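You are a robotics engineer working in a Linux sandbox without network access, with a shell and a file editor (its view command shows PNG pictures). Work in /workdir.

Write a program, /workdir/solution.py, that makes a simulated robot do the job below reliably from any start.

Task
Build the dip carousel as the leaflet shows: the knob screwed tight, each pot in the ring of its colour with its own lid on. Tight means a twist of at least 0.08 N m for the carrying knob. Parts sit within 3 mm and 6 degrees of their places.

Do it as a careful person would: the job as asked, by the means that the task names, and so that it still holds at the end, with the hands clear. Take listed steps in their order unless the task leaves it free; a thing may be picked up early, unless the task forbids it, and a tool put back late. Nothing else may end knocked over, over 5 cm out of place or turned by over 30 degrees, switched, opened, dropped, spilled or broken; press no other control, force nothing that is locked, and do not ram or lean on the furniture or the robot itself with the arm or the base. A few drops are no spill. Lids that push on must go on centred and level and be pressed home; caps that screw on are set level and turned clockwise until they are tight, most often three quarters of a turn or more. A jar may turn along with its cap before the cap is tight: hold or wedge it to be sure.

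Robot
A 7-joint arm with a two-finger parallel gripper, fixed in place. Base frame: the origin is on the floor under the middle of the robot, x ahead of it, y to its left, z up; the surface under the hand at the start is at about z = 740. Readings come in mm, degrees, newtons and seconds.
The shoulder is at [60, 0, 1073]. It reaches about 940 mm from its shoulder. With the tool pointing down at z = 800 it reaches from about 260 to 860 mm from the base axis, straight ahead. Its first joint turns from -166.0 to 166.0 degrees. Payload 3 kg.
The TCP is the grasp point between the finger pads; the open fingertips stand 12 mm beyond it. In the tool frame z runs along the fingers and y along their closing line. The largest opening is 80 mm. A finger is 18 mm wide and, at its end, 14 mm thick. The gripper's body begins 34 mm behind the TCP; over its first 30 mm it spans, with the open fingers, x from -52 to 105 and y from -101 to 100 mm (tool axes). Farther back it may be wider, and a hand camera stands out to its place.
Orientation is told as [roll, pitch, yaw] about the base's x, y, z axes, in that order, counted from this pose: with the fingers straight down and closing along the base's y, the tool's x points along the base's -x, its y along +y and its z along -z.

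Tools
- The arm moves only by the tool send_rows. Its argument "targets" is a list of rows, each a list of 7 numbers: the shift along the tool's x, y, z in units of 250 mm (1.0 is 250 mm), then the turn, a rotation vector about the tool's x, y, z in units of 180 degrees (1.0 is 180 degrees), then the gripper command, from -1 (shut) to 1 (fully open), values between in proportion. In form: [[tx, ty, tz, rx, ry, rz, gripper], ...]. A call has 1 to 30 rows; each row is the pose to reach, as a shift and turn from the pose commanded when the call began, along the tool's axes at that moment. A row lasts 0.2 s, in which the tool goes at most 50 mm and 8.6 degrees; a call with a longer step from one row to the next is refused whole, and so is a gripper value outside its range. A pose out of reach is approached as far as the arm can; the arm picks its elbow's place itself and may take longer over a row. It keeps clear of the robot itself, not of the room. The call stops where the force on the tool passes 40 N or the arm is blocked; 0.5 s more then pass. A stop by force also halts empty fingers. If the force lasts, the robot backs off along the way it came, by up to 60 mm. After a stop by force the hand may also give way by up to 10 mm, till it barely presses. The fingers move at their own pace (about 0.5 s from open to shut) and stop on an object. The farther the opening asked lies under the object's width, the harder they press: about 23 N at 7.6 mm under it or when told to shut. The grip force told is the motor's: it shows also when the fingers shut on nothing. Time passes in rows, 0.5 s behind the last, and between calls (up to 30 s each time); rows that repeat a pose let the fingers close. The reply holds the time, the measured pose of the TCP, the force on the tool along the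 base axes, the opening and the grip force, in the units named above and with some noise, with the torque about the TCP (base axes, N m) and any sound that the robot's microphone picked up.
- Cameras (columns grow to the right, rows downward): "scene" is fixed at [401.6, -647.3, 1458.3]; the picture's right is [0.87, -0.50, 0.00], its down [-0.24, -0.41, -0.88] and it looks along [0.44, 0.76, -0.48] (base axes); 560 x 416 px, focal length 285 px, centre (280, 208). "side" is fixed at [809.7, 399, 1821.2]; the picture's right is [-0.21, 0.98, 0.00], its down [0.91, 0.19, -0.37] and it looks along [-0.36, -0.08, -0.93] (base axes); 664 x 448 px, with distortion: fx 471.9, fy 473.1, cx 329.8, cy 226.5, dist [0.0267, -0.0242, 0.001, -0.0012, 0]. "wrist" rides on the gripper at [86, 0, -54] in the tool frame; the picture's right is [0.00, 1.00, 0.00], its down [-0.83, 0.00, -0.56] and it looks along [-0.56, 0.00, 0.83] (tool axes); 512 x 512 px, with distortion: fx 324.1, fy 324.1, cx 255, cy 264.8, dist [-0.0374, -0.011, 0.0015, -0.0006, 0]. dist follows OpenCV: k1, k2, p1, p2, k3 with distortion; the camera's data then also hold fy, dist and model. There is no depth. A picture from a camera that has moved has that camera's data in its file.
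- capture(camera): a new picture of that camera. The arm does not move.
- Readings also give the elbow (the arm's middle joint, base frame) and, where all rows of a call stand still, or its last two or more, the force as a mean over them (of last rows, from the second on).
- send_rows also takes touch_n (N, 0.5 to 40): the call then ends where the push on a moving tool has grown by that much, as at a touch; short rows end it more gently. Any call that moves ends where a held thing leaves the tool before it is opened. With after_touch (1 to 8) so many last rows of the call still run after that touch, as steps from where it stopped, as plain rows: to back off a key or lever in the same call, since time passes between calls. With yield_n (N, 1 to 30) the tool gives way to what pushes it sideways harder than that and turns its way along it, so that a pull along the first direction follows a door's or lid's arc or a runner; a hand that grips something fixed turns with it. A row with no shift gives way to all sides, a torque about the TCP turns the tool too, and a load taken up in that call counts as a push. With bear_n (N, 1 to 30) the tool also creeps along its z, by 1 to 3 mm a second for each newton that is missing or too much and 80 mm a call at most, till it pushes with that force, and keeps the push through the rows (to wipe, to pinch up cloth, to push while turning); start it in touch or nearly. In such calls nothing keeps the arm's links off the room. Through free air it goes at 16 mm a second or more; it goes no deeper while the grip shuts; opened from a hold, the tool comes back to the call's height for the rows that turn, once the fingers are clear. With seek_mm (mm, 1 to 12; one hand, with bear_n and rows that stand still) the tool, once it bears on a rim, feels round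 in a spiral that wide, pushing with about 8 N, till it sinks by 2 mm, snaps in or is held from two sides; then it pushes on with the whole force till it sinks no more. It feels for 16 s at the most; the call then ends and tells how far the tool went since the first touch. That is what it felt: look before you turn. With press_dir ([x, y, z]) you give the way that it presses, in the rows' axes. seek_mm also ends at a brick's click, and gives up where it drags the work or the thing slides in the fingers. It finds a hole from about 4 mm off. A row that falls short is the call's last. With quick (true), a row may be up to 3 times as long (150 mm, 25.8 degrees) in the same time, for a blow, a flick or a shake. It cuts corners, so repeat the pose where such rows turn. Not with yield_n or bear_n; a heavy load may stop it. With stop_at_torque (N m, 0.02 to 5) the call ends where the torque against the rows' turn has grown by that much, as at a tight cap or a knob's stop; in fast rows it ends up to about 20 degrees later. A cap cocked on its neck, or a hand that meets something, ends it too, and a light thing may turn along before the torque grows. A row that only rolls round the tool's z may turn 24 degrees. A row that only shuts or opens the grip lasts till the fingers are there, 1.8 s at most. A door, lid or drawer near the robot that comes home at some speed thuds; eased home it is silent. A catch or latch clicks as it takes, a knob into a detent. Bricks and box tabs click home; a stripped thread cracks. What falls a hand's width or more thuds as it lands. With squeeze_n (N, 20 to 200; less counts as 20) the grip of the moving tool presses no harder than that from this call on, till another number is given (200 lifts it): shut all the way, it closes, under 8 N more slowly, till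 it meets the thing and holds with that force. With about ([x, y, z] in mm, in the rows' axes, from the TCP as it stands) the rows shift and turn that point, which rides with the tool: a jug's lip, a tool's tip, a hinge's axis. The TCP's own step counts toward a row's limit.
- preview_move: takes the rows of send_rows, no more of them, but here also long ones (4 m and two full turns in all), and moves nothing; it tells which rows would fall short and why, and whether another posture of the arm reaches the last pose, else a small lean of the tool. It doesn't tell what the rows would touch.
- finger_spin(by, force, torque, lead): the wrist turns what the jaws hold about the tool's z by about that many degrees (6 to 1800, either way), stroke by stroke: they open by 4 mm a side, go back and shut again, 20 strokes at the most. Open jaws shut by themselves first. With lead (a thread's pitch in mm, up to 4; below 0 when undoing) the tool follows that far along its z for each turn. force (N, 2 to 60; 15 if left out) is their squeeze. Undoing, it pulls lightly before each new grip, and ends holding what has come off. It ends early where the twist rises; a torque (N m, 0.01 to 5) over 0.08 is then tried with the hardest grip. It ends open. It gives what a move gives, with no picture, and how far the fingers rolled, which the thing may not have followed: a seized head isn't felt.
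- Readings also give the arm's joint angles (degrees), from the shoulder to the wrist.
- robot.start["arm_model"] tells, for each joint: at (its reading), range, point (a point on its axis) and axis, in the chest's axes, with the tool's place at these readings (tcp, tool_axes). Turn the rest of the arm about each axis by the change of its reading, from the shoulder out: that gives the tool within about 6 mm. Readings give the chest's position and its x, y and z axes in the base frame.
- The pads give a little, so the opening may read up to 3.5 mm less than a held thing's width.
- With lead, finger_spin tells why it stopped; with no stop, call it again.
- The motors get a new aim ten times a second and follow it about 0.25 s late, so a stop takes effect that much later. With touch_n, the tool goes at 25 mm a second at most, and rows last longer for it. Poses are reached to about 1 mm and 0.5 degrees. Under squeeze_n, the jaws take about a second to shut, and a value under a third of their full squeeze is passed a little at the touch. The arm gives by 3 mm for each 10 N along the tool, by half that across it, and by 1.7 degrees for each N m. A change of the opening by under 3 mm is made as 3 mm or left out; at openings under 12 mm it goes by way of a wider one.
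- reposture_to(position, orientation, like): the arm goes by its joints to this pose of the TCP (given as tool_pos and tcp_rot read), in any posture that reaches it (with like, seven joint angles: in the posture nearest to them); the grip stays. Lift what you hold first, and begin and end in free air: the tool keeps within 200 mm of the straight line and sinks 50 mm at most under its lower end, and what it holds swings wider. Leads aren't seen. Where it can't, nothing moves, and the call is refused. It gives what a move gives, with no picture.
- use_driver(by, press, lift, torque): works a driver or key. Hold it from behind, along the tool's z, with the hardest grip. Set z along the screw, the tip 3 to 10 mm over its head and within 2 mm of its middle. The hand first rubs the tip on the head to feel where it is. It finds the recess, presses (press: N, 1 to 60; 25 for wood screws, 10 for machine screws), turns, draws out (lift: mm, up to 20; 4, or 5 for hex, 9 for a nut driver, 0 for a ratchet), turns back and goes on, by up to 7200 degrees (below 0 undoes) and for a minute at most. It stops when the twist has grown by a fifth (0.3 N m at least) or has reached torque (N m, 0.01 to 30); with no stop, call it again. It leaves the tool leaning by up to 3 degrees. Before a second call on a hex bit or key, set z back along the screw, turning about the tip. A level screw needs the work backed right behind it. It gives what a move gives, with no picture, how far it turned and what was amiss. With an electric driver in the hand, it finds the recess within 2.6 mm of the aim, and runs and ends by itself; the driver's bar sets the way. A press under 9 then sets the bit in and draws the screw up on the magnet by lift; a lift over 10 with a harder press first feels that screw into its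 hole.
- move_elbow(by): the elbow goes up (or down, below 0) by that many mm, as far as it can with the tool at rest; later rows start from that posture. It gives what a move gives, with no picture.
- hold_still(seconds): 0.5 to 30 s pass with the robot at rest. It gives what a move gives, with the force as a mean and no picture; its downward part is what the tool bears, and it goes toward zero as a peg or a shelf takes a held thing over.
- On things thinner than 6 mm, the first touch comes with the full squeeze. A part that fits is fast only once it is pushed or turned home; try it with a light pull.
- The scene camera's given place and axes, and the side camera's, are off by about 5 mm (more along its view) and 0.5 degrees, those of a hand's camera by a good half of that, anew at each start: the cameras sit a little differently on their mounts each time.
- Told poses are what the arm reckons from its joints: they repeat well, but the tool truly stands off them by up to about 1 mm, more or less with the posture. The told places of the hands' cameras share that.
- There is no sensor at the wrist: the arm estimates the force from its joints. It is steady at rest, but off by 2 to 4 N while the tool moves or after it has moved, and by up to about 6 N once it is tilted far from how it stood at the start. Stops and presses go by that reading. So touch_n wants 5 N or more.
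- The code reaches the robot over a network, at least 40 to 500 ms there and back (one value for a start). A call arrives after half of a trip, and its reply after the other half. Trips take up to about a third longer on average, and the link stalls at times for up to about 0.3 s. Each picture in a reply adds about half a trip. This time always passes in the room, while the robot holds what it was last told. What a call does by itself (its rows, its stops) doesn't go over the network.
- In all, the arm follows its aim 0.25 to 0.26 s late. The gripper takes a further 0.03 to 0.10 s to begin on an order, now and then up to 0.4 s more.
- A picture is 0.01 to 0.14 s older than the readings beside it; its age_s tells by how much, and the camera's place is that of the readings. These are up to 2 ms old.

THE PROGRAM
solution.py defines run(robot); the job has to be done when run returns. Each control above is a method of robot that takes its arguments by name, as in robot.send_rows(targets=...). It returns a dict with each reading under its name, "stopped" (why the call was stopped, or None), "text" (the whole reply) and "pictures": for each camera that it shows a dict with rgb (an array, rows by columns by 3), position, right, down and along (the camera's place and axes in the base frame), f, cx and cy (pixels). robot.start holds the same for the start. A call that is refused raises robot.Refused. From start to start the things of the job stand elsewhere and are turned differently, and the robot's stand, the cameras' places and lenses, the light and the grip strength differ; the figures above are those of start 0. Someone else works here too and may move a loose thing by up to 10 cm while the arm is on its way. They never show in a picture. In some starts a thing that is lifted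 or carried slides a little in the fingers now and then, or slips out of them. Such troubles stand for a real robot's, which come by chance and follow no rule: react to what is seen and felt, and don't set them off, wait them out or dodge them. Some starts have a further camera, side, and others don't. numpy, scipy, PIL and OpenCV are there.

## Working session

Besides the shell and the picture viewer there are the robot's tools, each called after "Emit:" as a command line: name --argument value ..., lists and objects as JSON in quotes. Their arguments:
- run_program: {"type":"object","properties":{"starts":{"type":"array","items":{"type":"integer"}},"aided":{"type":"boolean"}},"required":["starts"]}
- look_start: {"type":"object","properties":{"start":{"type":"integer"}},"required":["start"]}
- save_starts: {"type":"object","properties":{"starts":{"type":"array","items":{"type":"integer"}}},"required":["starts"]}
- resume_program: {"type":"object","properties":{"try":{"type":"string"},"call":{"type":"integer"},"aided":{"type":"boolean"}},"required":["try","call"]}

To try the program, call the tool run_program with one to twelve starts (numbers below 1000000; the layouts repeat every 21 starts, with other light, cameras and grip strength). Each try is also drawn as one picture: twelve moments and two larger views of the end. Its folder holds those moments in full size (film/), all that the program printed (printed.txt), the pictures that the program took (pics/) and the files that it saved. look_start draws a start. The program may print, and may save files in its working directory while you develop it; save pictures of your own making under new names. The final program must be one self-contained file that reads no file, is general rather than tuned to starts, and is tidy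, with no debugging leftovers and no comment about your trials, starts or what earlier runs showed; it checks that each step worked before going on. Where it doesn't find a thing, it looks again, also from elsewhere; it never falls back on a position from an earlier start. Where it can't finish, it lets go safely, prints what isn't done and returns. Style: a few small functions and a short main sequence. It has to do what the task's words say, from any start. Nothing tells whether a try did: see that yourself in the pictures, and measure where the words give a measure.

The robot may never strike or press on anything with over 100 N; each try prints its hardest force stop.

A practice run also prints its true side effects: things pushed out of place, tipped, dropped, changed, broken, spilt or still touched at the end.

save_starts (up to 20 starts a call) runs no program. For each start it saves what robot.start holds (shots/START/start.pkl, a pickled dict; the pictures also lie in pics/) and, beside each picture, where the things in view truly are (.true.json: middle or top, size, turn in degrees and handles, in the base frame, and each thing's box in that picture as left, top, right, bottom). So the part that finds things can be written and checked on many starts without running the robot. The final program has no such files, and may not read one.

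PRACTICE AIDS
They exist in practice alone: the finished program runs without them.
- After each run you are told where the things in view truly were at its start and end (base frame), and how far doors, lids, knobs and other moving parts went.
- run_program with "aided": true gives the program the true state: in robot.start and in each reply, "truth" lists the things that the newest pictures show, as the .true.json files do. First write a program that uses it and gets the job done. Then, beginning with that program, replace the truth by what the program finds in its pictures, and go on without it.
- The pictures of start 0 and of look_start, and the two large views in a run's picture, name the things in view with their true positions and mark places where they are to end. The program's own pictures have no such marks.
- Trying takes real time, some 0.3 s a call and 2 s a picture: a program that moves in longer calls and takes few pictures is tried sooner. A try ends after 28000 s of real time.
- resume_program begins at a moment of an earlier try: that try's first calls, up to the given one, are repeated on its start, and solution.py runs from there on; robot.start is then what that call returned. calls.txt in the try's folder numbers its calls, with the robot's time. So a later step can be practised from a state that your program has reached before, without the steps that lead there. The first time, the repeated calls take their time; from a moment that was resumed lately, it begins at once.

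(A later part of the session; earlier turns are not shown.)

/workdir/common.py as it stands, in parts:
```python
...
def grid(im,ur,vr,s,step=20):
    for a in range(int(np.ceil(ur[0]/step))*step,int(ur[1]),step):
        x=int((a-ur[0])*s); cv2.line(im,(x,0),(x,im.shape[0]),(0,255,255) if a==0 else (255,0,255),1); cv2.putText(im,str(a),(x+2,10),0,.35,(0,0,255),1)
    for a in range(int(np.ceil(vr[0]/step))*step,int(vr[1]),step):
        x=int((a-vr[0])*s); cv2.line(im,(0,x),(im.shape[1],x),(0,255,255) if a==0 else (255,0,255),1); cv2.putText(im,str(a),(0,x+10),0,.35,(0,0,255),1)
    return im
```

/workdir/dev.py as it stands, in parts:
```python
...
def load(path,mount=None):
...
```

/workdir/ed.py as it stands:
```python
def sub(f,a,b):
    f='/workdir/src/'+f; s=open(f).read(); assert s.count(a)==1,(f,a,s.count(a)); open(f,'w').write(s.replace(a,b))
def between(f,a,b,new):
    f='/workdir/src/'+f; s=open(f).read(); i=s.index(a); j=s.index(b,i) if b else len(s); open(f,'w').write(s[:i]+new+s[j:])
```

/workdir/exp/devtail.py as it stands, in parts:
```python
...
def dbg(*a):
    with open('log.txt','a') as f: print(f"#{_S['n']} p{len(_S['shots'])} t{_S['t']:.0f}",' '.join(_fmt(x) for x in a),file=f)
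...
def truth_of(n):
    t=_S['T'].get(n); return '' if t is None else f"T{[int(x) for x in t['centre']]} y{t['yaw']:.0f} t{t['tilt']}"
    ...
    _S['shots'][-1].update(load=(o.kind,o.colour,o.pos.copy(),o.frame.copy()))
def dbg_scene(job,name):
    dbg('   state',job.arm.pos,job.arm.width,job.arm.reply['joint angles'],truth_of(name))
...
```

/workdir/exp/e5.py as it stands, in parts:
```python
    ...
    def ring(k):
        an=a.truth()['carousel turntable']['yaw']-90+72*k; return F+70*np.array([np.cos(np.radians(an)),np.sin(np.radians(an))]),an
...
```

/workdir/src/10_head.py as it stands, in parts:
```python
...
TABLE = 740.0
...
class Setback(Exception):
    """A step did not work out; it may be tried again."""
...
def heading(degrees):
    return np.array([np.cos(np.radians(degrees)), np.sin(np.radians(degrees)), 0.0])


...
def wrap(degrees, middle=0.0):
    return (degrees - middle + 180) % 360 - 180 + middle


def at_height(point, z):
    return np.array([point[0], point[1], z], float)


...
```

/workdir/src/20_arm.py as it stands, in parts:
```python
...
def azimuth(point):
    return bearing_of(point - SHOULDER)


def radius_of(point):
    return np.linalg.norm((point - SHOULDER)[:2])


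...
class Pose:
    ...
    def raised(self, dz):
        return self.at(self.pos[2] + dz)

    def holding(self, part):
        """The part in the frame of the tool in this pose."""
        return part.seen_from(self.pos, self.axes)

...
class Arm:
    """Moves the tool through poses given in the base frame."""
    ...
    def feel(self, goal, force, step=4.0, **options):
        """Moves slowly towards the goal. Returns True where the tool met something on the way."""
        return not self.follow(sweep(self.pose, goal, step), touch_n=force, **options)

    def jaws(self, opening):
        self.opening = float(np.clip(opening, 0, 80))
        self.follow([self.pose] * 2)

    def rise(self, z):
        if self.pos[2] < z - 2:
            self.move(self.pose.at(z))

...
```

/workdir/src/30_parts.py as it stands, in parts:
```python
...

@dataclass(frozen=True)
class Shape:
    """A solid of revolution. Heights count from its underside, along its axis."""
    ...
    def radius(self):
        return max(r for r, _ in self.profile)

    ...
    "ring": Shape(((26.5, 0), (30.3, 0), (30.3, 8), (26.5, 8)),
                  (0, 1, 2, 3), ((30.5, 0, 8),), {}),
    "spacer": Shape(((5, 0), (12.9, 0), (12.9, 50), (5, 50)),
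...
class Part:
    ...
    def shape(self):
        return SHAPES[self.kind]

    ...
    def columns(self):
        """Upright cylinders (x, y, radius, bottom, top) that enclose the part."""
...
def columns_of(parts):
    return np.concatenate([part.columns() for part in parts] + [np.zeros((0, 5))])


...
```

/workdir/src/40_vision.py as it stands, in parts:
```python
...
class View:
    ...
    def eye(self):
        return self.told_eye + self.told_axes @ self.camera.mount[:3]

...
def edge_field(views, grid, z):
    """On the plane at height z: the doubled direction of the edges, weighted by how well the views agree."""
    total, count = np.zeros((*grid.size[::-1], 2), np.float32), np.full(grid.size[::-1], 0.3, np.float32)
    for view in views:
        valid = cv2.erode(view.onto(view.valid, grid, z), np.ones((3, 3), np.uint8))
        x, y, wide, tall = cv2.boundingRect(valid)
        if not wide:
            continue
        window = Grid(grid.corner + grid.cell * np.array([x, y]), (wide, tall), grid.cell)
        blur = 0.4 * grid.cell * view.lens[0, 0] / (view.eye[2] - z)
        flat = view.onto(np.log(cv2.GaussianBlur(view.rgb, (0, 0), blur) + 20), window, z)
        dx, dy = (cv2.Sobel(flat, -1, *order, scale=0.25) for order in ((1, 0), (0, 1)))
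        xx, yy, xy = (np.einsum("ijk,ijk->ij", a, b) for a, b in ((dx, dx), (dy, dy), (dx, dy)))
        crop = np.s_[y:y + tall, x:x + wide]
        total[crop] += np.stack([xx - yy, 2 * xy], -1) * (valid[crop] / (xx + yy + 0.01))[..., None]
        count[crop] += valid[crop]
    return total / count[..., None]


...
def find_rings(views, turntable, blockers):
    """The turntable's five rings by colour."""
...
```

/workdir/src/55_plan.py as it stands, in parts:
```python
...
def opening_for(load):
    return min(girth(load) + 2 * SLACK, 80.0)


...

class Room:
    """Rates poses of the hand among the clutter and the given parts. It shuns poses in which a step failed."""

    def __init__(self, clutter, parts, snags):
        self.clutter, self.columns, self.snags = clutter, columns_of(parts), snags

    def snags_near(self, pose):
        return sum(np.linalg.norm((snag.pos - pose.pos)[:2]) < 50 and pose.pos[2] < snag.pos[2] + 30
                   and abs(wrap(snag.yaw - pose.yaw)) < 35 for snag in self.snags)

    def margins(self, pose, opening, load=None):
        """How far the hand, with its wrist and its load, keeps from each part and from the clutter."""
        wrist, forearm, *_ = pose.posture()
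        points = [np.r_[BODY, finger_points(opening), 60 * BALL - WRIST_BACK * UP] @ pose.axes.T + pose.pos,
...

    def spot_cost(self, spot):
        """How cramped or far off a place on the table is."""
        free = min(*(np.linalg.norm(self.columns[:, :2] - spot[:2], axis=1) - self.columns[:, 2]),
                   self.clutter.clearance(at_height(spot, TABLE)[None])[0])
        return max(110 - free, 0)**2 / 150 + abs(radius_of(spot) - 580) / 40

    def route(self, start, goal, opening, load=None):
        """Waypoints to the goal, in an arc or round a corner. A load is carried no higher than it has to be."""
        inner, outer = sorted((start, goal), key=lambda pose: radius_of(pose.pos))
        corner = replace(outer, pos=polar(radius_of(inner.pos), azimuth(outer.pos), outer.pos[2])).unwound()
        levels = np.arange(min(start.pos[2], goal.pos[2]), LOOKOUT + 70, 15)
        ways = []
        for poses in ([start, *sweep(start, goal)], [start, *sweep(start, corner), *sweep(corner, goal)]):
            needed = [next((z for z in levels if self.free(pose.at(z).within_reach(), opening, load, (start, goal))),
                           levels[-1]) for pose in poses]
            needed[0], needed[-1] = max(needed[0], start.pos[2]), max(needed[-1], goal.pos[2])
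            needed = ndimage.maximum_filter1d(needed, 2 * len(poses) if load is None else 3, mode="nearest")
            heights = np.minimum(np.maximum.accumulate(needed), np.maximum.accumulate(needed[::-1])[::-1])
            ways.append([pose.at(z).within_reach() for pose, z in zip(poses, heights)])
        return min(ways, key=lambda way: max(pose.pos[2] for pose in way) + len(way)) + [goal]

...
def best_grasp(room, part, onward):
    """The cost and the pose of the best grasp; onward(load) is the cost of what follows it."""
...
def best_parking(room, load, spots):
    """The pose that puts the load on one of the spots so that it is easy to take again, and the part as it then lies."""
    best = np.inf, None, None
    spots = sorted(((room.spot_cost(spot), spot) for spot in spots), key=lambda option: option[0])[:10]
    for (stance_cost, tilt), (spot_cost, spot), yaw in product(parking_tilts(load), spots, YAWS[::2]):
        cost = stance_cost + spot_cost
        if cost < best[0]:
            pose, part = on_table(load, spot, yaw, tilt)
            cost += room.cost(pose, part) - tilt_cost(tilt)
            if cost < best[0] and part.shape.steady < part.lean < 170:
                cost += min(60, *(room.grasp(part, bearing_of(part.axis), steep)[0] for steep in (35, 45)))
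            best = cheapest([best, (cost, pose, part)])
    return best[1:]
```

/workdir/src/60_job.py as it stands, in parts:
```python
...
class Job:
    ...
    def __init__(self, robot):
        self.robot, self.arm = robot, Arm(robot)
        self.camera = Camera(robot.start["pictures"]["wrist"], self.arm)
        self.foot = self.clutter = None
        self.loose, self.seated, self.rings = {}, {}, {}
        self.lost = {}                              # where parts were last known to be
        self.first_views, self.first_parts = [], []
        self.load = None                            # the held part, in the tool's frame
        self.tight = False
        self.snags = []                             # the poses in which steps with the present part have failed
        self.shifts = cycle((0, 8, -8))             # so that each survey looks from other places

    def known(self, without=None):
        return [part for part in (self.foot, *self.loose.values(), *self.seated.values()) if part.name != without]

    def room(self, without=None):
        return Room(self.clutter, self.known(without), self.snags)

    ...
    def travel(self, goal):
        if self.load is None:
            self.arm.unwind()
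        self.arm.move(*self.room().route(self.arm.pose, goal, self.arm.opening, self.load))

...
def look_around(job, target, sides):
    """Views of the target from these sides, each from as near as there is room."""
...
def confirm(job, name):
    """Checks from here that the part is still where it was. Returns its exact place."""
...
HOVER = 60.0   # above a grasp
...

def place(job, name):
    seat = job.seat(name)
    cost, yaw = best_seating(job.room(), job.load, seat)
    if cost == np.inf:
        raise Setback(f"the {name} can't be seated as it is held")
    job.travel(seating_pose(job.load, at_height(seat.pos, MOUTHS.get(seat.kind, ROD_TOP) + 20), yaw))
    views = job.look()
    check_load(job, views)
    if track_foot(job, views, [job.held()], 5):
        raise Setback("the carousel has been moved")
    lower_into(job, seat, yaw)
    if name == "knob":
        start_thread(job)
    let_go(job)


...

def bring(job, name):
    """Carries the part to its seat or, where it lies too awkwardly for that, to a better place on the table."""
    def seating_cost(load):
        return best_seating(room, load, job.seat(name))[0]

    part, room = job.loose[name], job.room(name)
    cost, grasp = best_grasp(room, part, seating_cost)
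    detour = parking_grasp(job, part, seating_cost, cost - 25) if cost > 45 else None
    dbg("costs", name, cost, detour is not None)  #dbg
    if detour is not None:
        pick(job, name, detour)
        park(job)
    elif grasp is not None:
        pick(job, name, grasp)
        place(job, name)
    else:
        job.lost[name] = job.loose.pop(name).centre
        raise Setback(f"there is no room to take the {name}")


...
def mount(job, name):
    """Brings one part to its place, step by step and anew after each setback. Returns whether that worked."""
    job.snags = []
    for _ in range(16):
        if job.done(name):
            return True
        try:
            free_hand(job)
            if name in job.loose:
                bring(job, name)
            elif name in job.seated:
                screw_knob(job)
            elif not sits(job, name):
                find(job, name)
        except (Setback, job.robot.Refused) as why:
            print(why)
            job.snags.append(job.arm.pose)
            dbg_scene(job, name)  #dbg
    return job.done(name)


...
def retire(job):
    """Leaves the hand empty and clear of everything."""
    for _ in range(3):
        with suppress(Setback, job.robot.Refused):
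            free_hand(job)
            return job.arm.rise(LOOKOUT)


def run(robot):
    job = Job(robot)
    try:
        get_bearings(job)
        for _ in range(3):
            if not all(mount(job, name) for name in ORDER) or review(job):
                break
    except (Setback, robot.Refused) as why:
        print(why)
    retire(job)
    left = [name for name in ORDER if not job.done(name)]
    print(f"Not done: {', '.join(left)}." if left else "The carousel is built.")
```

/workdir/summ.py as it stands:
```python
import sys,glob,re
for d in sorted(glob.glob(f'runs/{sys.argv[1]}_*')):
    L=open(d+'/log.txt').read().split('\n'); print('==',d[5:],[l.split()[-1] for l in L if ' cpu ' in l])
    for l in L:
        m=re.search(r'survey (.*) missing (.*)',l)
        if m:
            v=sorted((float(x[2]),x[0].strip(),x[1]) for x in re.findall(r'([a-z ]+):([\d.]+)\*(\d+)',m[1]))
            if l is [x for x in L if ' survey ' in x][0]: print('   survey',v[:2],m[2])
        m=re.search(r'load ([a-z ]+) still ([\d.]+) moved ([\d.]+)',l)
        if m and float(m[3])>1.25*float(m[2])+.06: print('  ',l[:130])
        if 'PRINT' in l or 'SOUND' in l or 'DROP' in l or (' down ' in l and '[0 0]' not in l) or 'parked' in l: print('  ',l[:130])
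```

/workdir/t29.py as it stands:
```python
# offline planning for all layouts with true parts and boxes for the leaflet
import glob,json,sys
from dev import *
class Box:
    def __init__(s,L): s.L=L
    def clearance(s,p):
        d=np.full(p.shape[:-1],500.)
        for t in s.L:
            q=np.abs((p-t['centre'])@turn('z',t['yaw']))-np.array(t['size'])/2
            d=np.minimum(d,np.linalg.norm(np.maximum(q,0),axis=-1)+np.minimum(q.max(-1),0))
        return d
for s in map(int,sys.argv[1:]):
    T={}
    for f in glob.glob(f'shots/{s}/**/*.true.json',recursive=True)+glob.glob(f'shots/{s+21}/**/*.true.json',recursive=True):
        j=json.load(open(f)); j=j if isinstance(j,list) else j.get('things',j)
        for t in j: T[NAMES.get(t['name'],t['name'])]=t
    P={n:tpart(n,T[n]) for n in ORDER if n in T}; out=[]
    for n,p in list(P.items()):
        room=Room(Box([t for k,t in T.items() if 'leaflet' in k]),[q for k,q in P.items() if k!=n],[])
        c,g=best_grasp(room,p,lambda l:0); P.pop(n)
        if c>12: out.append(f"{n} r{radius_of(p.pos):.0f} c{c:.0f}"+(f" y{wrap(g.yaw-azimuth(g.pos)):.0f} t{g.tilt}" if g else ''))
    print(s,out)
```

Emit:
run_program --starts '[64,65,66,67,69,71,72,73,74,75]' --aided true

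```text
start 64: the program ran to its end; ended at 1206 s after 424 calls; force stops 0; side effects: none; picture: runs/021_start64/film.png
truly, at the start (base frame, mm): bearing ring middle [411.0, 555.0, 747.0], turned 94.0 degrees; carousel turntable middle [602.0, 700.0, 753.0], turned -170.0 degrees; spacer tube middle [450.0, 323.0, 765.0], turned -60.0 degrees; garnish dish middle [415.0, 705.0, 747.0], turned -97.0 degrees; red dip pot middle [661.0, -46.0, 762.0], turned -156.0 degrees; red pot lid middle [490.0, 260.0, 755.0], turned 82.0 degrees; yellow dip pot middle [707.0, 68.0, 762.0], turned -126.0 degrees; yellow pot lid middle [447.0, 442.0, 755.0], turned -171.0 degrees; green dip pot middle [690.0, 261.0, 762.0], turned -71.0 degrees; green pot lid middle [393.0, 230.0, 755.0], turned 56.0 degrees; blue dip pot middle [569.0, 136.0, 762.0], turned -178.0 degrees; blue pot lid middle [457.0, 109.0, 755.0], turned 74.0 degrees; purple dip pot middle [698.0, 153.0, 762.0], turned 21.0 degrees; purple pot lid middle [470.0, 15.0, 755.0], turned 35.0 degrees; carrying knob middle [628.0, 196.0, 756.0], turned 175.0 degrees; marble carousel foot middle [600.0, 390.0, 806.0], turned -90.0 degrees
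truly, at the end (base frame, mm): bearing ring middle [599.0, 390.0, 773.0], turned 74.0 degrees; carousel turntable middle [600.0, 390.0, 793.0], turned 65.0 degrees; spacer tube middle [600.0, 390.0, 831.0], turned -60.0 degrees; garnish dish middle [600.0, 390.0, 863.0], turned -127.0 degrees; red dip pot middle [663.0, 360.0, 812.0], turned -176.0 degrees; red pot lid middle [662.0, 361.0, 842.0], turned 2.0 degrees; yellow dip pot middle [647.0, 441.0, 812.0], turned -97.0 degrees; yellow pot lid middle [647.0, 441.0, 842.0], turned -161.0 degrees; green dip pot middle [566.0, 452.0, 812.0], turned -70.0 degrees; green pot lid middle [566.0, 451.0, 842.0], turned 66.0 degrees; blue dip pot middle [531.0, 377.0, 812.0], turned -14.0 degrees; blue pot lid middle [532.0, 378.0, 842.0], turned 175.0 degrees; purple dip pot middle [591.0, 321.0, 812.0], turned 49.0 degrees; purple pot lid middle [590.0, 320.0, 842.0], turned 105.0 degrees; carrying knob middle [600.0, 390.0, 881.0], turned -44.0 degrees; marble carousel foot middle [600.0, 390.0, 806.0], turned -90.0 degrees
the purple pot is not where it was
The carousel is built.

start 65: the program ran to its end; ended at 476 s after 190 calls; force stops 0; side effects: dc bearing is still touched; picture: runs/021_start65/film.png
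truly, at the start (base frame, mm): bearing ring middle [398.0, 140.0, 747.0], turned -50.0 degrees; carousel turntable middle [134.0, 642.0, 753.0], turned 34.0 degrees; spacer tube middle [156.0, 337.0, 765.0], turned -54.0 degrees; garnish dish middle [319.0, 532.0, 747.0], turned -79.0 degrees; red dip pot middle [708.0, 116.0, 762.0], turned 100.0 degrees; red pot lid middle [343.0, 223.0, 755.0], turned 15.0 degrees; yellow dip pot middle [742.0, 336.0, 762.0], turned -108.0 degrees; yellow pot lid middle [221.0, 271.0, 755.0], turned -81.0 degrees; green dip pot middle [531.0, 339.0, 762.0], turned -39.0 degrees; green pot lid middle [557.0, 117.0, 755.0], turned 111.0 degrees; blue dip pot middle [481.0, 283.0, 762.0], turned 137.0 degrees; blue pot lid middle [621.0, 197.0, 755.0], turned -26.0 degrees; purple dip pot middle [819.0, 269.0, 762.0], turned 116.0 degrees; purple pot lid middle [474.0, 35.0, 755.0], turned 165.0 degrees; carrying knob middle [345.0, 105.0, 756.0], turned 122.0 degrees; wheel knob middle [675.0, 11.0, 751.0], turned -45.0 degrees
truly, at the end (base frame, mm): bearing ring middle [396.0, 383.0, 899.0], turned -97.0 degrees; carousel turntable middle [134.0, 642.0, 753.0], turned 34.0 degrees; spacer tube middle [156.0, 337.0, 765.0], turned -54.0 degrees; garnish dish middle [319.0, 532.0, 747.0], turned -79.0 degrees; red dip pot middle [708.0, 116.0, 762.0], turned 100.0 degrees; red pot lid middle [343.0, 223.0, 755.0], turned 15.0 degrees; yellow dip pot middle [742.0, 336.0, 762.0], turned -108.0 degrees; yellow pot lid middle [221.0, 271.0, 755.0], turned -81.0 degrees; green dip pot middle [531.0, 339.0, 762.0], turned -39.0 degrees; green pot lid middle [557.0, 117.0, 755.0], turned 111.0 degrees; blue dip pot middle [481.0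, 283.0, 762.0], turned 137.0 degrees; blue pot lid middle [621.0, 197.0, 755.0], turned -26.0 degrees; purple dip pot middle [819.0, 269.0, 762.0], turned 116.0 degrees; purple pot lid middle [474.0, 35.0, 755.0], turned 165.0 degrees; carrying knob middle [345.0, 105.0, 756.0], turned 122.0 degrees; marble carousel foot middle [396.0, 382.0, 806.0], turned -45.0 degrees
the arm did not get to its pose (stopped in row 4: the held thing left the tool; the commanded pose is now the measured one)
the bearing is not where it was
ess) for score, guess in matches(views, grid, part, {})
                                               ~~~~~~~^^^^^^^^^^^^^^^^^^^^^^^
  File "solution.py", line 678, in matches
    fields[z] = edge_field(views, grid, z)
                ~~~~~~~~~~^^^^^^^^^^^^^^^^
  File "solution.py", line 641, in edge_field
    flat = view.onto(np.log(cv2.GaussianBlur(view.rgb, (0, 0), blur) + 20), window, z)
                            ~~~~~~~~~~~~~~~~^^^^^^^^^^^^^^^^^^^^^^^^
cv2.error: OpenCV(4.12.0) /io/opencv/modules/imgproc/src/smooth.dispatch.cpp:293: error: (-215:Assertion failed) ksize.width > 0 && ksize.width % 2 == 1 && ksize.height > 0 && ksize.height % 2 == 1 in function 'createGaussianKernels'

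start 66: the program ran to its end; ended at 1127 s after 414 calls; force stops 0; side effects: none; picture: runs/021_start66/film.png
truly, at the start (base frame, mm): bearing ring middle [437.0, 439.0, 747.0], turned -70.0 degrees; carousel turntable middle [652.0, 545.0, 753.0], turned -47.0 degrees; spacer tube middle [457.0, 736.0, 765.0], turned -105.0 degrees; garnish dish middle [410.0, 562.0, 747.0], turned 59.0 degrees; red dip pot middle [713.0, -31.0, 762.0], turned 23.0 degrees; red pot lid middle [605.0, -104.0, 755.0], turned 130.0 degrees; yellow dip pot middle [839.0, -48.0, 762.0], turned -69.0 degrees; yellow pot lid middle [485.0, 271.0, 755.0], turned -36.0 degrees; green dip pot middle [727.0, 161.0, 762.0], turned -112.0 degrees; green pot lid middle [507.0, 163.0, 755.0], turned -123.0 degrees; blue dip pot middle [627.0, 141.0, 762.0], turned -177.0 degrees; blue pot lid middle [439.0, 63.0, 755.0], turned 44.0 degrees; purple dip pot middle [759.0, 73.0, 762.0], turned 57.0 degrees; purple pot lid middle [614.0, 18.0, 755.0], turned 17.0 degrees; carrying knob middle [496.0, 354.0, 756.0], turned -38.0 degrees; marble carousel foot middle [650.0, 290.0, 806.0], turned -90.0 degrees
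truly, at the end (base frame, mm): bearing ring middle [651.0, 290.0, 773.0], turned -152.0 degrees; carousel turntable middle [650.0, 290.0, 793.0], turned -28.0 degrees; spacer tube middle [650.0, 290.0, 831.0], turned -136.0 degrees; garnish dish middle [650.0, 290.0, 863.0], turned 128.0 degrees; red dip pot middle [618.0, 229.0, 812.0], turned -168.0 degrees; red pot lid middle [617.0, 230.0, 842.0], turned -89.0 degrees; yellow dip pot middle [698.0, 240.0, 812.0], turned -160.0 degrees; yellow pot lid middle [698.0, 241.0, 842.0], turned -86.0 degrees; green dip pot middle [714.0, 321.0, 812.0], turned 167.0 degrees; green pot lid middle [714.0, 321.0, 842.0], turned 166.0 degrees; blue dip pot middle [640.0, 359.0, 812.0], turned -108.0 degrees; blue pot lid middle [640.0, 359.0, 842.0], turned 64.0 degrees; purple dip pot middle [581.0, 302.0, 812.0], turned 16.0 degrees; purple pot lid middle [582.0, 301.0, 842.0], turned 107.0 degrees; carrying knob middle [650.0, 290.0, 881.0], turned -62.0 degrees; marble carousel foot middle [650.0, 290.0, 806.0], turned -91.0 degrees
the jaws did not close on the red lid
The carousel is built.

start 67: the program ran to its end; ended at 1093 s after 373 calls; force stops 0; side effects: none; picture: runs/021_start67/film.png
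truly, at the start (base frame, mm): bearing ring middle [394.0, 528.0, 747.0], turned 173.0 degrees; carousel turntable middle [590.0, 625.0, 753.0], turned -50.0 degrees; spacer tube middle [376.0, 444.0, 765.0], turned -126.0 degrees; garnish dish middle [390.0, 667.0, 747.0], turned -87.0 degrees; red dip pot middle [426.0, 157.0, 762.0], turned 77.0 degrees; red pot lid middle [841.0, 53.0, 755.0], turned 57.0 degrees; yellow dip pot middle [608.0, 138.0, 762.0], turned -100.0 degrees; yellow pot lid middle [448.0, 410.0, 755.0], turned 92.0 degrees; green dip pot middle [707.0, 228.0, 762.0], turned -70.0 degrees; green pot lid middle [423.0, 292.0, 755.0], turned 78.0 degrees; blue dip pot middle [523.0, 243.0, 762.0], turned 44.0 degrees; blue pot lid middle [714.0, 135.0, 755.0], turned 111.0 degrees; purple dip pot middle [561.0, -9.0, 762.0], turned 63.0 degrees; purple pot lid middle [534.0, 115.0, 755.0], turned -91.0 degrees; carrying knob middle [385.0, 374.0, 756.0], turned 74.0 degrees; marble carousel foot middle [600.0, 390.0, 806.0], turned -90.0 degrees
truly, at the end (base frame, mm): bearing ring middle [600.0, 390.0, 773.0], turned 152.0 degrees; carousel turntable middle [600.0, 390.0, 793.0], turned -61.0 degrees; spacer tube middle [600.0, 390.0, 831.0], turned -145.0 degrees; garnish dish middle [600.0, 390.0, 863.0], turned -116.0 degrees; red dip pot middle [538.0, 356.0, 812.0], turned 17.0 degrees; red pot lid middle [538.0, 357.0, 842.0], turned -22.0 degrees; yellow dip pot middle [614.0, 320.0, 812.0], turned -91.0 degrees; yellow pot lid middle [614.0, 321.0, 842.0], turned 142.0 degrees; green dip pot middle [670.0, 382.0, 812.0], turned -76.0 degrees; green pot lid middle [670.0, 383.0, 842.0], turned -32.0 degrees; blue dip pot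 middle [629.0, 454.0, 812.0], turned 74.0 degrees; blue pot lid middle [629.0, 454.0, 842.0], turned 41.0 degrees; purple dip pot middle [548.0, 437.0, 812.0], turned -47.0 degrees; purple pot lid middle [549.0, 437.0, 842.0], turned -41.0 degrees; carrying knob middle [600.0, 390.0, 881.0], turned 160.0 degrees; carousel leaflet middle [869.0, 332.0, 873.0], turned -87.0 degrees
The carousel is built.

start 69: the program ran to its end; ended at 1177 s after 409 calls; force stops 0; side effects: none; picture: runs/021_start69/film.png
truly, at the start (base frame, mm): bearing ring middle [327.0, 663.0, 747.0], turned 128.0 degrees; carousel turntable middle [219.0, 786.0, 753.0], turned -47.0 degrees; spacer tube middle [288.0, 448.0, 765.0], turned 55.0 degrees; garnish dish middle [158.0, 575.0, 747.0], turned -47.0 degrees; red dip pot middle [800.0, 435.0, 762.0], turned 107.0 degrees; red pot lid middle [736.0, 501.0, 755.0], turned -34.0 degrees; yellow dip pot middle [624.0, 485.0, 762.0], turned 102.0 degrees; yellow pot lid middle [389.0, 361.0, 755.0], turned -36.0 degrees; green dip pot middle [296.0, 597.0, 762.0], turned -48.0 degrees; green pot lid middle [485.0, 366.0, 755.0], turned 40.0 degrees; blue dip pot middle [694.0, 297.0, 762.0], turned 63.0 degrees; blue pot lid middle [503.0, 226.0, 755.0], turned -140.0 degrees; purple dip pot middle [570.0, 169.0, 762.0], turned 93.0 degrees; purple pot lid middle [667.0, 223.0, 755.0], turned -135.0 degrees; carrying knob middle [395.0, 722.0, 756.0], turned 159.0 degrees; wheel knob middle [746.0, 152.0, 751.0], turned -45.0 degrees
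truly, at the end (base frame, mm): bearing ring middle [467.0, 523.0, 773.0], turned 128.0 degrees; carousel turntable middle [467.0, 524.0, 793.0], turned -46.0 degrees; spacer tube middle [467.0, 523.0, 831.0], turned 45.0 degrees; garnish dish middle [467.0, 523.0, 863.0], turned -66.0 degrees; red dip pot middle [417.0, 475.0, 812.0], turned 108.0 degrees; red pot lid middle [417.0, 475.0, 842.0], turned -83.0 degrees; yellow dip pot middle [497.0, 459.0, 812.0], turned 102.0 degrees; yellow pot lid middle [496.0, 459.0, 842.0], turned -156.0 degrees; green dip pot middle [537.0, 533.0, 812.0], turned -118.0 degrees; green pot lid middle [537.0, 533.0, 842.0], turned -10.0 degrees; blue dip pot middle [479.0, 592.0, 812.0], turned 104.0 degrees; blue pot lid middle [480.0, 592.0, 842.0], turned -100.0 degrees; purple dip pot middle [405.0, 557.0, 812.0], turned 153.0 degrees; purple pot lid middle [406.0, 557.0, 842.0], turned -85.0 degrees; carrying knob middle [467.0, 523.0, 881.0], turned -55.0 degrees; marble carousel foot middle [467.0, 523.0, 806.0], turned -45.0 degrees
the red lid is not where it was
The carousel is built.

start 71: the program ran to its end; ended at 1082 s after 375 calls; force stops 0; side effects: none; picture: runs/021_start71/film.png
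truly, at the start (base frame, mm): bearing ring middle [458.0, 487.0, 747.0], turned -66.0 degrees; carousel turntable middle [666.0, 608.0, 753.0], turned -49.0 degrees; spacer tube middle [511.0, 227.0, 765.0], turned 179.0 degrees; garnish dish middle [438.0, 710.0, 747.0], turned -21.0 degrees; red dip pot middle [781.0, 100.0, 762.0], turned -18.0 degrees; red pot lid middle [489.0, 110.0, 755.0], turned -118.0 degrees; yellow dip pot middle [745.0, 208.0, 762.0], turned 124.0 degrees; yellow pot lid middle [471.0, 346.0, 755.0], turned -63.0 degrees; green dip pot middle [944.0, 40.0, 762.0], turned -13.0 degrees; green pot lid middle [394.0, 194.0, 755.0], turned -132.0 degrees; blue dip pot middle [670.0, -10.0, 762.0], turned 21.0 degrees; blue pot lid middle [476.0, -15.0, 755.0], turned -135.0 degrees; purple dip pot middle [585.0, 27.0, 762.0], turned -6.0 degrees; purple pot lid middle [696.0, 97.0, 755.0], turned 74.0 degrees; carrying knob middle [479.0, 418.0, 756.0], turned 167.0 degrees; wheel knob middle [585.0, -120.0, 751.0], turned -90.0 degrees
truly, at the end (base frame, mm): bearing ring middle [650.0, 340.0, 773.0], turned -136.0 degrees; carousel turntable middle [650.0, 341.0, 793.0], turned -38.0 degrees; spacer tube middle [650.0, 341.0, 831.0], turned 178.0 degrees; garnish dish middle [650.0, 340.0, 863.0], turned -22.0 degrees; red dip pot middle [608.0, 285.0, 812.0], turned 2.0 degrees; red pot lid middle [608.0, 286.0, 842.0], turned 22.0 degrees; yellow dip pot middle [689.0, 282.0, 812.0], turned -107.0 degrees; yellow pot lid middle [689.0, 283.0, 842.0], turned -125.0 degrees; green dip pot middle [717.0, 360.0, 812.0], turned -131.0 degrees; green pot lid middle [717.0, 359.0, 842.0], turned -162.0 degrees; blue dip pot middle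 [652.0, 410.0, 812.0], turned 100.0 degrees; blue pot lid middle [653.0, 410.0, 842.0], turned -111.0 degrees; purple dip pot middle [583.0, 363.0, 812.0], turned -86.0 degrees; purple pot lid middle [583.0, 362.0, 842.0], turned 150.0 degrees; carrying knob middle [650.0, 340.0, 881.0], turned -72.0 degrees; marble carousel foot middle [650.0, 340.0, 806.0], turned -90.0 degrees
The carousel is built.

start 72: the program ran to its end; ended at 1056 s after 363 calls; force stops 0; side effects: none; picture: runs/021_start72/film.png
truly, at the start (base frame, mm): bearing ring middle [468.0, 439.0, 747.0], turned 4.0 degrees; carousel turntable middle [725.0, 571.0, 753.0], turned 104.0 degrees; spacer tube middle [555.0, 426.0, 765.0], turned 59.0 degrees; garnish dish middle [528.0, 664.0, 747.0], turned -46.0 degrees; red dip pot middle [762.0, -35.0, 762.0], turned 49.0 degrees; red pot lid middle [556.0, -72.0, 755.0], turned 154.0 degrees; yellow dip pot middle [545.0, 216.0, 762.0], turned 180.0 degrees; yellow pot lid middle [486.0, 348.0, 755.0], turned 18.0 degrees; green dip pot middle [756.0, 122.0, 762.0], turned 136.0 degrees; green pot lid middle [657.0, -83.0, 755.0], turned 52.0 degrees; blue dip pot middle [882.0, 42.0, 762.0], turned 59.0 degrees; blue pot lid middle [489.0, 142.0, 755.0], turned -107.0 degrees; purple dip pot middle [592.0, 129.0, 762.0], turned 178.0 degrees; purple pot lid middle [561.0, 42.0, 755.0], turned -145.0 degrees; carrying knob middle [676.0, 154.0, 756.0], turned 158.0 degrees
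truly, at the end (base frame, mm): bearing ring middle [700.0, 291.0, 773.0], turned -67.0 degrees; carousel turntable middle [700.0, 291.0, 793.0], turned -27.0 degrees; spacer tube middle [700.0, 291.0, 831.0], turned 37.0 degrees; garnish dish middle [700.0, 291.0, 863.0], turned -57.0 degrees; red dip pot middle [668.0, 228.0, 812.0], turned -141.0 degrees; red pot lid middle [668.0, 227.0, 842.0], turned -146.0 degrees; yellow dip pot middle [749.0, 240.0, 812.0], turned 119.0 degrees; yellow pot lid middle [750.0, 240.0, 842.0], turned -73.0 degrees; green dip pot middle [763.0, 323.0, 812.0], turned 125.0 degrees; green pot lid middle [764.0, 323.0, 842.0], turned 61.0 degrees; blue dip pot middle [690.0, 360.0, 812.0], turned -21.0 degrees; blue pot lid middle [689.0, 359.0, 842.0], turned -98.0 degrees; purple dip pot middle [631.0, 301.0, 812.0], turned -102.0 degrees; purple pot lid middle [631.0, 301.0, 842.0], turned -55.0 degrees; carrying knob middle [700.0, 290.0, 881.0], turned 176.0 degrees; marble carousel foot middle [700.0, 290.0, 806.0], turned -91.0 degrees
The carousel is built.

start 73: the program ran to its end; ended at 1040 s after 364 calls; force stops 0; side effects: none; picture: runs/021_start73/film.png
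truly, at the start (base frame, mm): bearing ring middle [447.0, 448.0, 747.0], turned -76.0 degrees; carousel turntable middle [648.0, 537.0, 753.0], turned -89.0 degrees; spacer tube middle [451.0, 692.0, 765.0], turned -32.0 degrees; garnish dish middle [454.0, 535.0, 747.0], turned 118.0 degrees; red dip pot middle [858.0, -63.0, 762.0], turned 11.0 degrees; red pot lid middle [445.0, 188.0, 755.0], turned -157.0 degrees; yellow dip pot middle [692.0, 44.0, 762.0], turned -56.0 degrees; yellow pot lid middle [432.0, 328.0, 755.0], turned 146.0 degrees; green dip pot middle [563.0, -55.0, 762.0], turned 58.0 degrees; green pot lid middle [580.0, 138.0, 755.0], turned 172.0 degrees; blue dip pot middle [447.0, 3.0, 762.0], turned 46.0 degrees; blue pot lid middle [462.0, 98.0, 755.0], turned -87.0 degrees; purple dip pot middle [746.0, 166.0, 762.0], turned -2.0 degrees; purple pot lid middle [606.0, 57.0, 755.0], turned -95.0 degrees; carrying knob middle [525.0, 376.0, 756.0], turned -126.0 degrees; marble carousel foot middle [650.0, 290.0, 806.0], turned -90.0 degrees
truly, at the end (base frame, mm): bearing ring middle [651.0, 290.0, 773.0], turned -96.0 degrees; carousel turntable middle [651.0, 290.0, 793.0], turned -89.0 degrees; spacer tube middle [651.0, 290.0, 831.0], turned -74.0 degrees; garnish dish middle [650.0, 290.0, 863.0], turned 87.0 degrees; red dip pot middle [582.0, 288.0, 812.0], turned -47.0 degrees; red pot lid middle [583.0, 288.0, 842.0], turned -78.0 degrees; yellow dip pot middle [630.0, 223.0, 812.0], turned -36.0 degrees; yellow pot lid middle [630.0, 224.0, 842.0], turned -24.0 degrees; green dip pot middle [708.0, 251.0, 812.0], turned 17.0 degrees; green pot lid middle [707.0, 250.0, 842.0], turned 111.0 degrees; blue dip pot middle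 [706.0, 334.0, 812.0], turned 117.0 degrees; blue pot lid middle [706.0, 334.0, 842.0], turned -147.0 degrees; purple dip pot middle [627.0, 356.0, 812.0], turned -62.0 degrees; purple pot lid middle [627.0, 356.0, 842.0], turned -61.0 degrees; carrying knob middle [650.0, 290.0, 881.0], turned -45.0 degrees; carousel leaflet middle [899.0, 228.0, 873.0], turned -92.0 degrees
The carousel is built.

start 74: the program ran to its end; ended at 1186 s after 402 calls; force stops 0; side effects: none; picture: runs/021_start74/film.png
truly, at the start (base frame, mm): bearing ring middle [467.0, 420.0, 747.0], turned -175.0 degrees; carousel turntable middle [654.0, 538.0, 753.0], turned -51.0 degrees; spacer tube middle [433.0, 527.0, 765.0], turned 150.0 degrees; garnish dish middle [461.0, 626.0, 747.0], turned -94.0 degrees; red dip pot middle [811.0, -75.0, 762.0], turned 46.0 degrees; red pot lid middle [710.0, -43.0, 755.0], turned -164.0 degrees; yellow dip pot middle [765.0, 58.0, 762.0], turned 171.0 degrees; yellow pot lid middle [484.0, 299.0, 755.0], turned -72.0 degrees; green dip pot middle [732.0, 134.0, 762.0], turned 172.0 degrees; green pot lid middle [445.0, 200.0, 755.0], turned -66.0 degrees; blue dip pot middle [575.0, 132.0, 762.0], turned -115.0 degrees; blue pot lid middle [460.0, 18.0, 755.0], turned -50.0 degrees; purple dip pot middle [649.0, 128.0, 762.0], turned 87.0 degrees; purple pot lid middle [587.0, 19.0, 755.0], turned -26.0 degrees; carrying knob middle [460.0, 365.0, 759.0], turned -90.0 degrees; wheel knob middle [585.0, -170.0, 751.0], turned -90.0 degrees
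truly, at the end (base frame, mm): bearing ring middle [650.0, 290.0, 773.0], turned 114.0 degrees; carousel turntable middle [650.0, 290.0, 793.0], turned -38.0 degrees; spacer tube middle [650.0, 290.0, 831.0], turned 118.0 degrees; garnish dish middle [650.0, 290.0, 863.0], turned -125.0 degrees; red dip pot middle [608.0, 236.0, 812.0], turned -157.0 degrees; red pot lid middle [609.0, 236.0, 842.0], turned -5.0 degrees; yellow dip pot middle [689.0, 232.0, 812.0], turned 70.0 degrees; yellow pot lid middle [688.0, 232.0, 842.0], turned -124.0 degrees; green dip pot middle [718.0, 309.0, 812.0], turned 162.0 degrees; green pot lid middle [718.0, 309.0, 842.0], turned -96.0 degrees; blue dip pot middle [653.0, 360.0, 812.0], turned -35.0 degrees; blue pot lid middle [652.0, 359.0, 842.0], turned -44.0 degrees; purple dip pot middle [585.0, 313.0, 812.0], turned 6.0 degrees; purple pot lid middle [585.0, 312.0, 842.0], turned 55.0 degrees; carrying knob middle [650.0, 290.0, 881.0], turned -90.0 degrees; marble carousel foot middle [650.0, 290.0, 806.0], turned -90.0 degrees
the jaws did not close on the bearing
The carousel is built.

start 75: the program ran to its end; ended at 1110 s after 466 calls; force stops 0; side effects: none; picture: runs/021_start75/film.png
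truly, at the start (base frame, mm): bearing ring middle [449.0, 463.0, 747.0], turned 136.0 degrees; carousel turntable middle [659.0, 588.0, 753.0], turned -60.0 degrees; spacer tube middle [414.0, 393.0, 765.0], turned 77.0 degrees; garnish dish middle [448.0, 593.0, 747.0], turned 97.0 degrees; red dip pot middle [887.0, 66.0, 762.0], turned -16.0 degrees; red pot lid middle [508.0, 56.0, 755.0], turned -30.0 degrees; yellow dip pot middle [637.0, 35.0, 762.0], turned 0.0 degrees; yellow pot lid middle [489.0, 324.0, 755.0], turned -111.0 degrees; green dip pot middle [737.0, 174.0, 762.0], turned 15.0 degrees; green pot lid middle [479.0, 190.0, 755.0], turned 56.0 degrees; blue dip pot middle [728.0, -61.0, 762.0], turned 33.0 degrees; blue pot lid middle [587.0, -64.0, 755.0], turned -179.0 degrees; purple dip pot middle [725.0, 90.0, 762.0], turned -78.0 degrees; purple pot lid middle [626.0, 170.0, 755.0], turned -157.0 degrees; carrying knob middle [411.0, 105.0, 756.0], turned 173.0 degrees; wheel knob middle [585.0, -120.0, 751.0], turned -90.0 degrees
truly, at the end (base frame, mm): bearing ring middle [650.0, 340.0, 773.0], turned 116.0 degrees; carousel turntable middle [692.0, 656.0, 753.0], turned -61.0 degrees; spacer tube middle [414.0, 393.0, 765.0], turned 77.0 degrees; garnish dish middle [448.0, 593.0, 747.0], turned 97.0 degrees; red dip pot middle [887.0, 66.0, 762.0], turned -16.0 degrees; red pot lid middle [508.0, 56.0, 755.0], turned -30.0 degrees; yellow dip pot middle [637.0, 35.0, 762.0], turned 0.0 degrees; yellow pot lid middle [489.0, 324.0, 755.0], turned -111.0 degrees; green dip pot middle [737.0, 174.0, 762.0], turned 15.0 degrees; green pot lid middle [479.0, 190.0, 755.0], turned 56.0 degrees; blue dip pot middle [728.0, -61.0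, 762.0], turned 33.0 degrees; blue pot lid middle [587.0, -64.0, 755.0], turned -179.0 degrees; purple dip pot middle [725.0, 90.0, 762.0], turned -78.0 degrees; purple pot lid middle [626.0, 170.0, 755.0], turned -157.0 degrees; carrying knob middle [411.0, 105.0, 756.0], turned 173.0 degrees
the turntable is not where it was
there is no room to take the turntable
there is no room to take the turntable
there is no room to take the turntable
there is no room to take the turntable
there is no room to take the turntable
there is no room to take the turntable
there is no room to take the turntable
Not done: turntable, spacer, dish, knob, red pot, yellow pot, green pot, blue pot, purple pot, red lid, yellow lid, green lid, blue lid, purple lid.
```

```bash
cd /workdir; python summ.py 021 | grep -v "built\|no room"; grep -B12 "Traceback\|ess) for" runs/021_start65/log.txt | cut -c1-200 | head -16; grep -m3 "found turntable" runs/021_start75/log.txt | cut -c1-200; grep -B3 "did not close" runs/021_start{66,74}/log.txt | cut -c1-200
```

```text
== 021_start64 ['215.20']
   survey [(137.0, 'knob', '0.44'), (158.0, 'purple lid', '0.62')] set()
   #79 p29 t176    load turntable still 0.21 moved 0.55 [-1.57 0.23 -0.62] -1.08 TRUE [-0.85 0.39 -0.71] 0
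   #138 p40 t350 parked [430.59 572.91 756.00] 90.00 0 [0.41 0.13 -0.05]
   #255 p63 t807 PRINT the purple pot is not where it was
   #353 p96 t1036    load yellow lid still 0.10 moved 0.59 [0.15 0.16 5.38] 0.69 TRUE [0.53 -0.59 6.40] 1
   #388 p104 t1118    load blue lid still 0.16 moved 0.65 [-0.19 0.21 4.69] 0.06 TRUE [0.56 -0.24 4.80] 0
== 021_start65 ['112.16']
   survey [(113.0, 'knob', '0.51'), (159.0, 'purple lid', '0.61')] set()
   #57 p24 t133 PRINT the arm did not get to its pose (stopped in row 4: the held thing left the tool; the commanded pose is now the 
   #119 p48 t292 PRINT the bearing is not where it was
   #179 p72 t450 parked [237.11 433.85 761.90] 90.00 0 [-0.62 0.15 -0.39]
   #190 p74 t475 PRINT ess) for score, guess in matches(views, grid, part, {})
== 021_start66 ['212.08']
   survey [(118.0, 'spacer', '0.60'), (143.0, 'knob', '0.44')] set()
   #261 p66 t782 PRINT the jaws did not close on the red lid
== 021_start67 ['208.61']
   survey [(179.0, 'knob', '0.48'), (193.0, 'red lid', '0.61')] set()
   #194 p51 t626    load yellow pot still 0.19 moved 0.63 [-0.83 0.01 4.70] 0.86 TRUE [1.10 -0.74 3.74] 0
   #213 p54 t686 parked [393.54 527.47 762.00] 0.00 -19.80 [-0.35 0.62 0.50]
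== 021_start69 ['216.78']
   survey [(127.0, 'knob', '0.44'), (252.0, 'red lid', '0.62')] set()
   #132 p40 t333 parked [158.33 574.28 756.00] 90.00 0 [-0.47 0.63 -0.95]
   #267 p67 t836 PRINT the red lid is not where it was
== 021_start71 ['185.39']
   survey [(197.0, 'blue lid', '0.68'), (218.0, 'green pot', '0.62')] set()
   #133 p40 t326 parked [543.92 525.06 756.00] 90.00 0.10 [0.97 0.33 -0.10]
   #223 p55 t708 parked [543.92 525.06 762.00] 0.00 55.10 [0.02 0.51 0.30]
== 021_start72 ['187.34']
   survey [(174.0, 'spacer', '0.55'), (181.0, 'knob', '0.46')] set()
   #134 p40 t345 parked [540.70 544.62 756.00] 90.00 0 [-0.03 0.06 -0.20]
== 021_start73 ['217.40']
   survey [(163.0, 'spacer', '0.64'), (221.0, 'red lid', '0.64')] set()
   #133 p40 t328 parked [450.48 491.02 756.00] 90.00 0 [-0.21 -0.28 -0.29]
   #144 p42 t351    load knob still 0.15 moved 0.54 [0.05 0.12 3.29] 1.81 TRUE [0.32 0.38 3.54] 2
   #239 p60 t729    load blue pot still 0.31 moved 0.63 [-0.67 0.05 3.36] 0.57 TRUE [0.86 -0.50 2.64] 0
== 021_start74 ['210.83']
   survey [(148.0, 'green lid', '0.53'), (167.0, 'spacer', '0.60')] set()
   #56 p24 t123 PRINT the jaws did not close on the bearing
   #115 p49 t268    load bearing still 0.07 moved 0.65 [-0.37 -0.03 6.51] -0.20 TRUE [1.72 -0.20 6.81] 0
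   #133 p53 t314    load turntable still 0.16 moved 0.53 [-0.28 -0.15 0.80] 0.42 TRUE [1.01 0.12 0.32] 0
   #170 p61 t426    load dish still 0.35 moved 0.50 [1.34 -0.05 -0.26] 0.20 TRUE [2.40 0.27 0.31] 0
   #334 p95 t1017    load yellow lid still 0.31 moved 0.69 [-0.08 0.01 3.54] -0.18 TRUE [0.98 -0.79 4.00] 0
   #369 p103 t1104    load blue lid still 0.20 moved 0.62 [-0.30 -0.02 2.77] -0.93 TRUE [1.00 -0.34 2.70] 1
   #387 p107 t1148    load purple lid still 0.16 moved 0.63 [-0.68 -0.04 4.96] 0.75 TRUE [0.76 0.40 5.30] 1
== 021_start75 ['253.99']
   survey [(75.0, 'knob', '0.42'), (127.0, 'green lid', '0.48')] set()
   #71 p28 t161 PRINT the turntable is not where it was
   #466 p212 t1110 PRINT Not done: turntable, spacer, dish, knob, red pot, yellow pot, green pot, blue pot, purple pot, red lid, yell
#169 p71 t408    found bearing [518.06 245.46 870.97] lean 94.76 sup 0.50 ev 48.34 False T[382, 144, 762] y-107 t90
#169 p71 t408    found bearing [518.06 245.46 870.97] lean 85.24 sup 0.50 ev 48.34 False T[382, 144, 762] y-107 t90
#169 p71 t408 costs bearing inf True
#169 p71 t408 pick bearing yaw-az 49.23 tilt 5 r 351.98
#172 p72 t425 confirm bearing 0.64 [0.17 -0.02 0.00] [-0.39 -0.64 -0.10]
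#175 p72 t431 grip 13.90 [0.19 -0.16 0.00] q [26.90 16.80 -5.00 159.20 -18.10 7.50 -32.80] [8.46 -28.16]
#179 p72 t450 parked [237.11 433.85 761.90] 90.00 0 [-0.62 0.15 -0.39]
#181 p72 t453 costs bearing 23.68 False
#181 p72 t453 pick bearing yaw-az 122.21 tilt 40 r 468.61
#183 p73 t460 confirm bearing 0.71 [0.06 -1.62 0.00] [0.17 0.23 -0.10]
#186 p73 t466 grip 42.20 [0.33 0.17 -0.20] q [65.40 26.90 8.10 137.70 -98.20 38.60 -25.20] [35.57 -31.70]
#190 p74 t475    load bearing still 0.74 moved 0.74 [0.17 -0.05 0.42] -0.03 TRUE [-0.48 -0.78 0.34] 0
#190 p74 t475 PRINT ess) for score, guess in matches(views, grid, part, {})
#120 p51 t274    found turntable [691.47 656.09 753.18] lean 0.41 sup 0.66 ev 273.50 False T[692, 656, 753] y-61 t0
#120 p51 t274    found turntable [688.80 652.78 756.76] lean 0.26 sup 0.38 ev 98.18 False T[692, 656, 753] y-61 t0
#120 p51 t274    found turntable [691.94 650.71 758.25] lean 1.70 sup 0.36 ev 88.21 False T[692, 656, 753] y-61 t0
runs/021_start66/log.txt-#256 p65 t769 pick red lid yaw-az 40.73 tilt 0 r 554.45
runs/021_start66/log.txt-#258 p66 t777 confirm red lid 0.58 [0.59 0.87 0.00] [0.35 1.67 -0.30]
runs/021_start66/log.txt-#261 p66 t782 grip 0.00 [0.45 0.43 -0.60] q [-6.30 32.70 -3.80 124.00 5.00 23.60 -44.10] [23.29 -40.63]
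runs/021_start66/log.txt:#261 p66 t782 PRINT the jaws did not close on the red lid
--
runs/021_start74/log.txt-#50 p23 t87 pick bearing yaw-az 44.08 tilt 0 r 584.49
runs/021_start74/log.txt-#53 p24 t117 confirm bearing 0.66 [0.67 1.35 0.00] [0.32 1.20 0.00]
runs/021_start74/log.txt-#56 p24 t123 grip 0.00 [-0.32 0.20 -0.20] q [31.10 39.00 13.70 116.20 -18.90 27.00 -31.10] [25.44 -44.04]
runs/021_start74/log.txt:#56 p24 t123 PRINT the jaws did not close on the bearing
```

```bash
cd /workdir && python - <<'E'
from ed import *
sub('40_vision.py','blur = 0.4 * grid.cell * view.lens[0, 0] / (view.eye[2] - z)','blur = 0.4 * grid.cell * view.lens[0, 0] / max(view.eye[2] - z, 60)')
sub('30_parts.py','((30.5, 0, 8),), {}),','((30.5, 0, 8),), {0: 14}),')
sub('55_plan.py','''among the clutter and the given parts. It shuns poses in which a step failed."""

    def __init__(self, clutter, parts, snags):
        self.clutter, self.columns, self.snags = clutter, columns_of(parts), snags
''','''among the clutter and the parts' columns. It shuns poses in which a step failed."""
    clutter: Clutter
    columns: np.ndarray
    snags: list
''')
sub('55_plan.py','class Room:','@dataclass\nclass Room:')
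between('55_plan.py','    def spot_cost(','    def route','''    def spot_cost(self, spot, radius):
        """How cramped or far off a place on the table is for a part of that radius."""
        free = min(*(np.linalg.norm(self.columns[:, :2] - spot[:2], axis=1) - self.columns[:, 2]),
                   self.clutter.clearance(at_height(spot, TABLE)[None])[0]) - radius
        return max(90 - free, 0)**2 / 150 + 100 * max(8 - free, 0) + abs(radius_of(spot) - 580) / 40

''')
sub('55_plan.py','    spots = sorted(((room.spot_cost(spot), spot) for spot in spots), key=lambda option: option[0])[:10]','    spots = sorted(((room.spot_cost(spot, load.shape.radius), spot) for spot in spots), key=lambda pair: pair[0])[:10]')
sub('60_job.py','return Room(self.clutter, self.known(without), self.snags)','return Room(self.clutter, columns_of(self.known(without)), self.snags)')
sub('60_job.py','''def bring(job, name):''','''def draw_near(job):
    """Takes the turntable by one of its rings and slides it towards the robot."""
    arm, room, part = job.arm, job.room("turntable"), job.loose["turntable"]
    rings = find_rings(look_around(job, part.centre, (-85, 85)), part, room.columns).values()
    ring, *others = sorted(rings, key=lambda ring: radius_of(ring.pos))
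    hub = part.columns()[1:2]
    grasp = best_grasp(replace(room, columns=np.r_[room.columns, columns_of(others), hub]), ring, lambda load: 0)[1]
    if grasp is None:
        job.lost["turntable"] = job.loose.pop("turntable").centre
        raise Setback("there is no room to take the turntable")
    shifts = [far * heading(azimuth(part.pos) + side) for far in range(30, 111, 10) for side in range(120, 241, 15)]
    shift = min(shifts, key=lambda shift: max(radius_of(part.pos + shift) - 830, 0)
                + max(room.spot_cost(part.pos + share * shift, part.shape.radius) for share in (0.5, 1)))
    dbg("draw", shift, wrap(grasp.yaw - azimuth(grasp.pos)), grasp.tilt, ring.support)  #dbg
    opening = arm.opening = opening_for(grasp.holding(ring))
    job.travel(grasp.raised(HOVER))
    grasp = replace(grasp, pos=grasp.pos + confirm(job, "turntable").pos - part.pos)
    if not arm.feel(grasp, 10, step=5):
        arm.jaws(0)
        arm.feel(replace(grasp, pos=grasp.pos + shift), 20)
        dbg("drawn", arm.width, arm.reply["stopped"], arm.reply["contact_force"], truth_of("turntable"))  #dbg
        job.loose["turntable"] = replace(part, pos=part.pos + (arm.pos - grasp.pos) * [1, 1, 0])
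        arm.jaws(opening)
    arm.rise(arm.pos[2] + HOVER)


def bring(job, name):''')
sub('60_job.py','''        place(job, name)
    else:''','''        place(job, name)
    elif name == "turntable":
        draw_near(job)
    else:''')
sub('60_job.py','''        self.robot, self.arm = robot, Arm(robot)
''','''        self.robot, self.arm = robot, Arm(robot)
        self.mishaps = (Setback, robot.Refused, ValueError, cv2.error)
''')
sub('60_job.py','except (Setback, job.robot.Refused) as why:','except job.mishaps as why:')
sub('60_job.py','with suppress(Setback, job.robot.Refused):','with suppress(*job.mishaps):')
sub('60_job.py','except (Setback, robot.Refused) as why:','except job.mishaps as why:')
E
sed -i "s/^def dbg_scene(job,name):/def dbg_scene(job,name):\n    import sys\n    if not isinstance(sys.exc_info()[1],Setback): dbg('PRINT EXC',traceback.format_exc()[-400:])/" exp/devtail.py
sed -i 's/,\[q for k,q in P.items() if k!=n\],\[\])/,columns_of([q for k,q in P.items() if k!=n]),[])/' t29.py
./build.sh dev
```

```text
1606 solution.py
```

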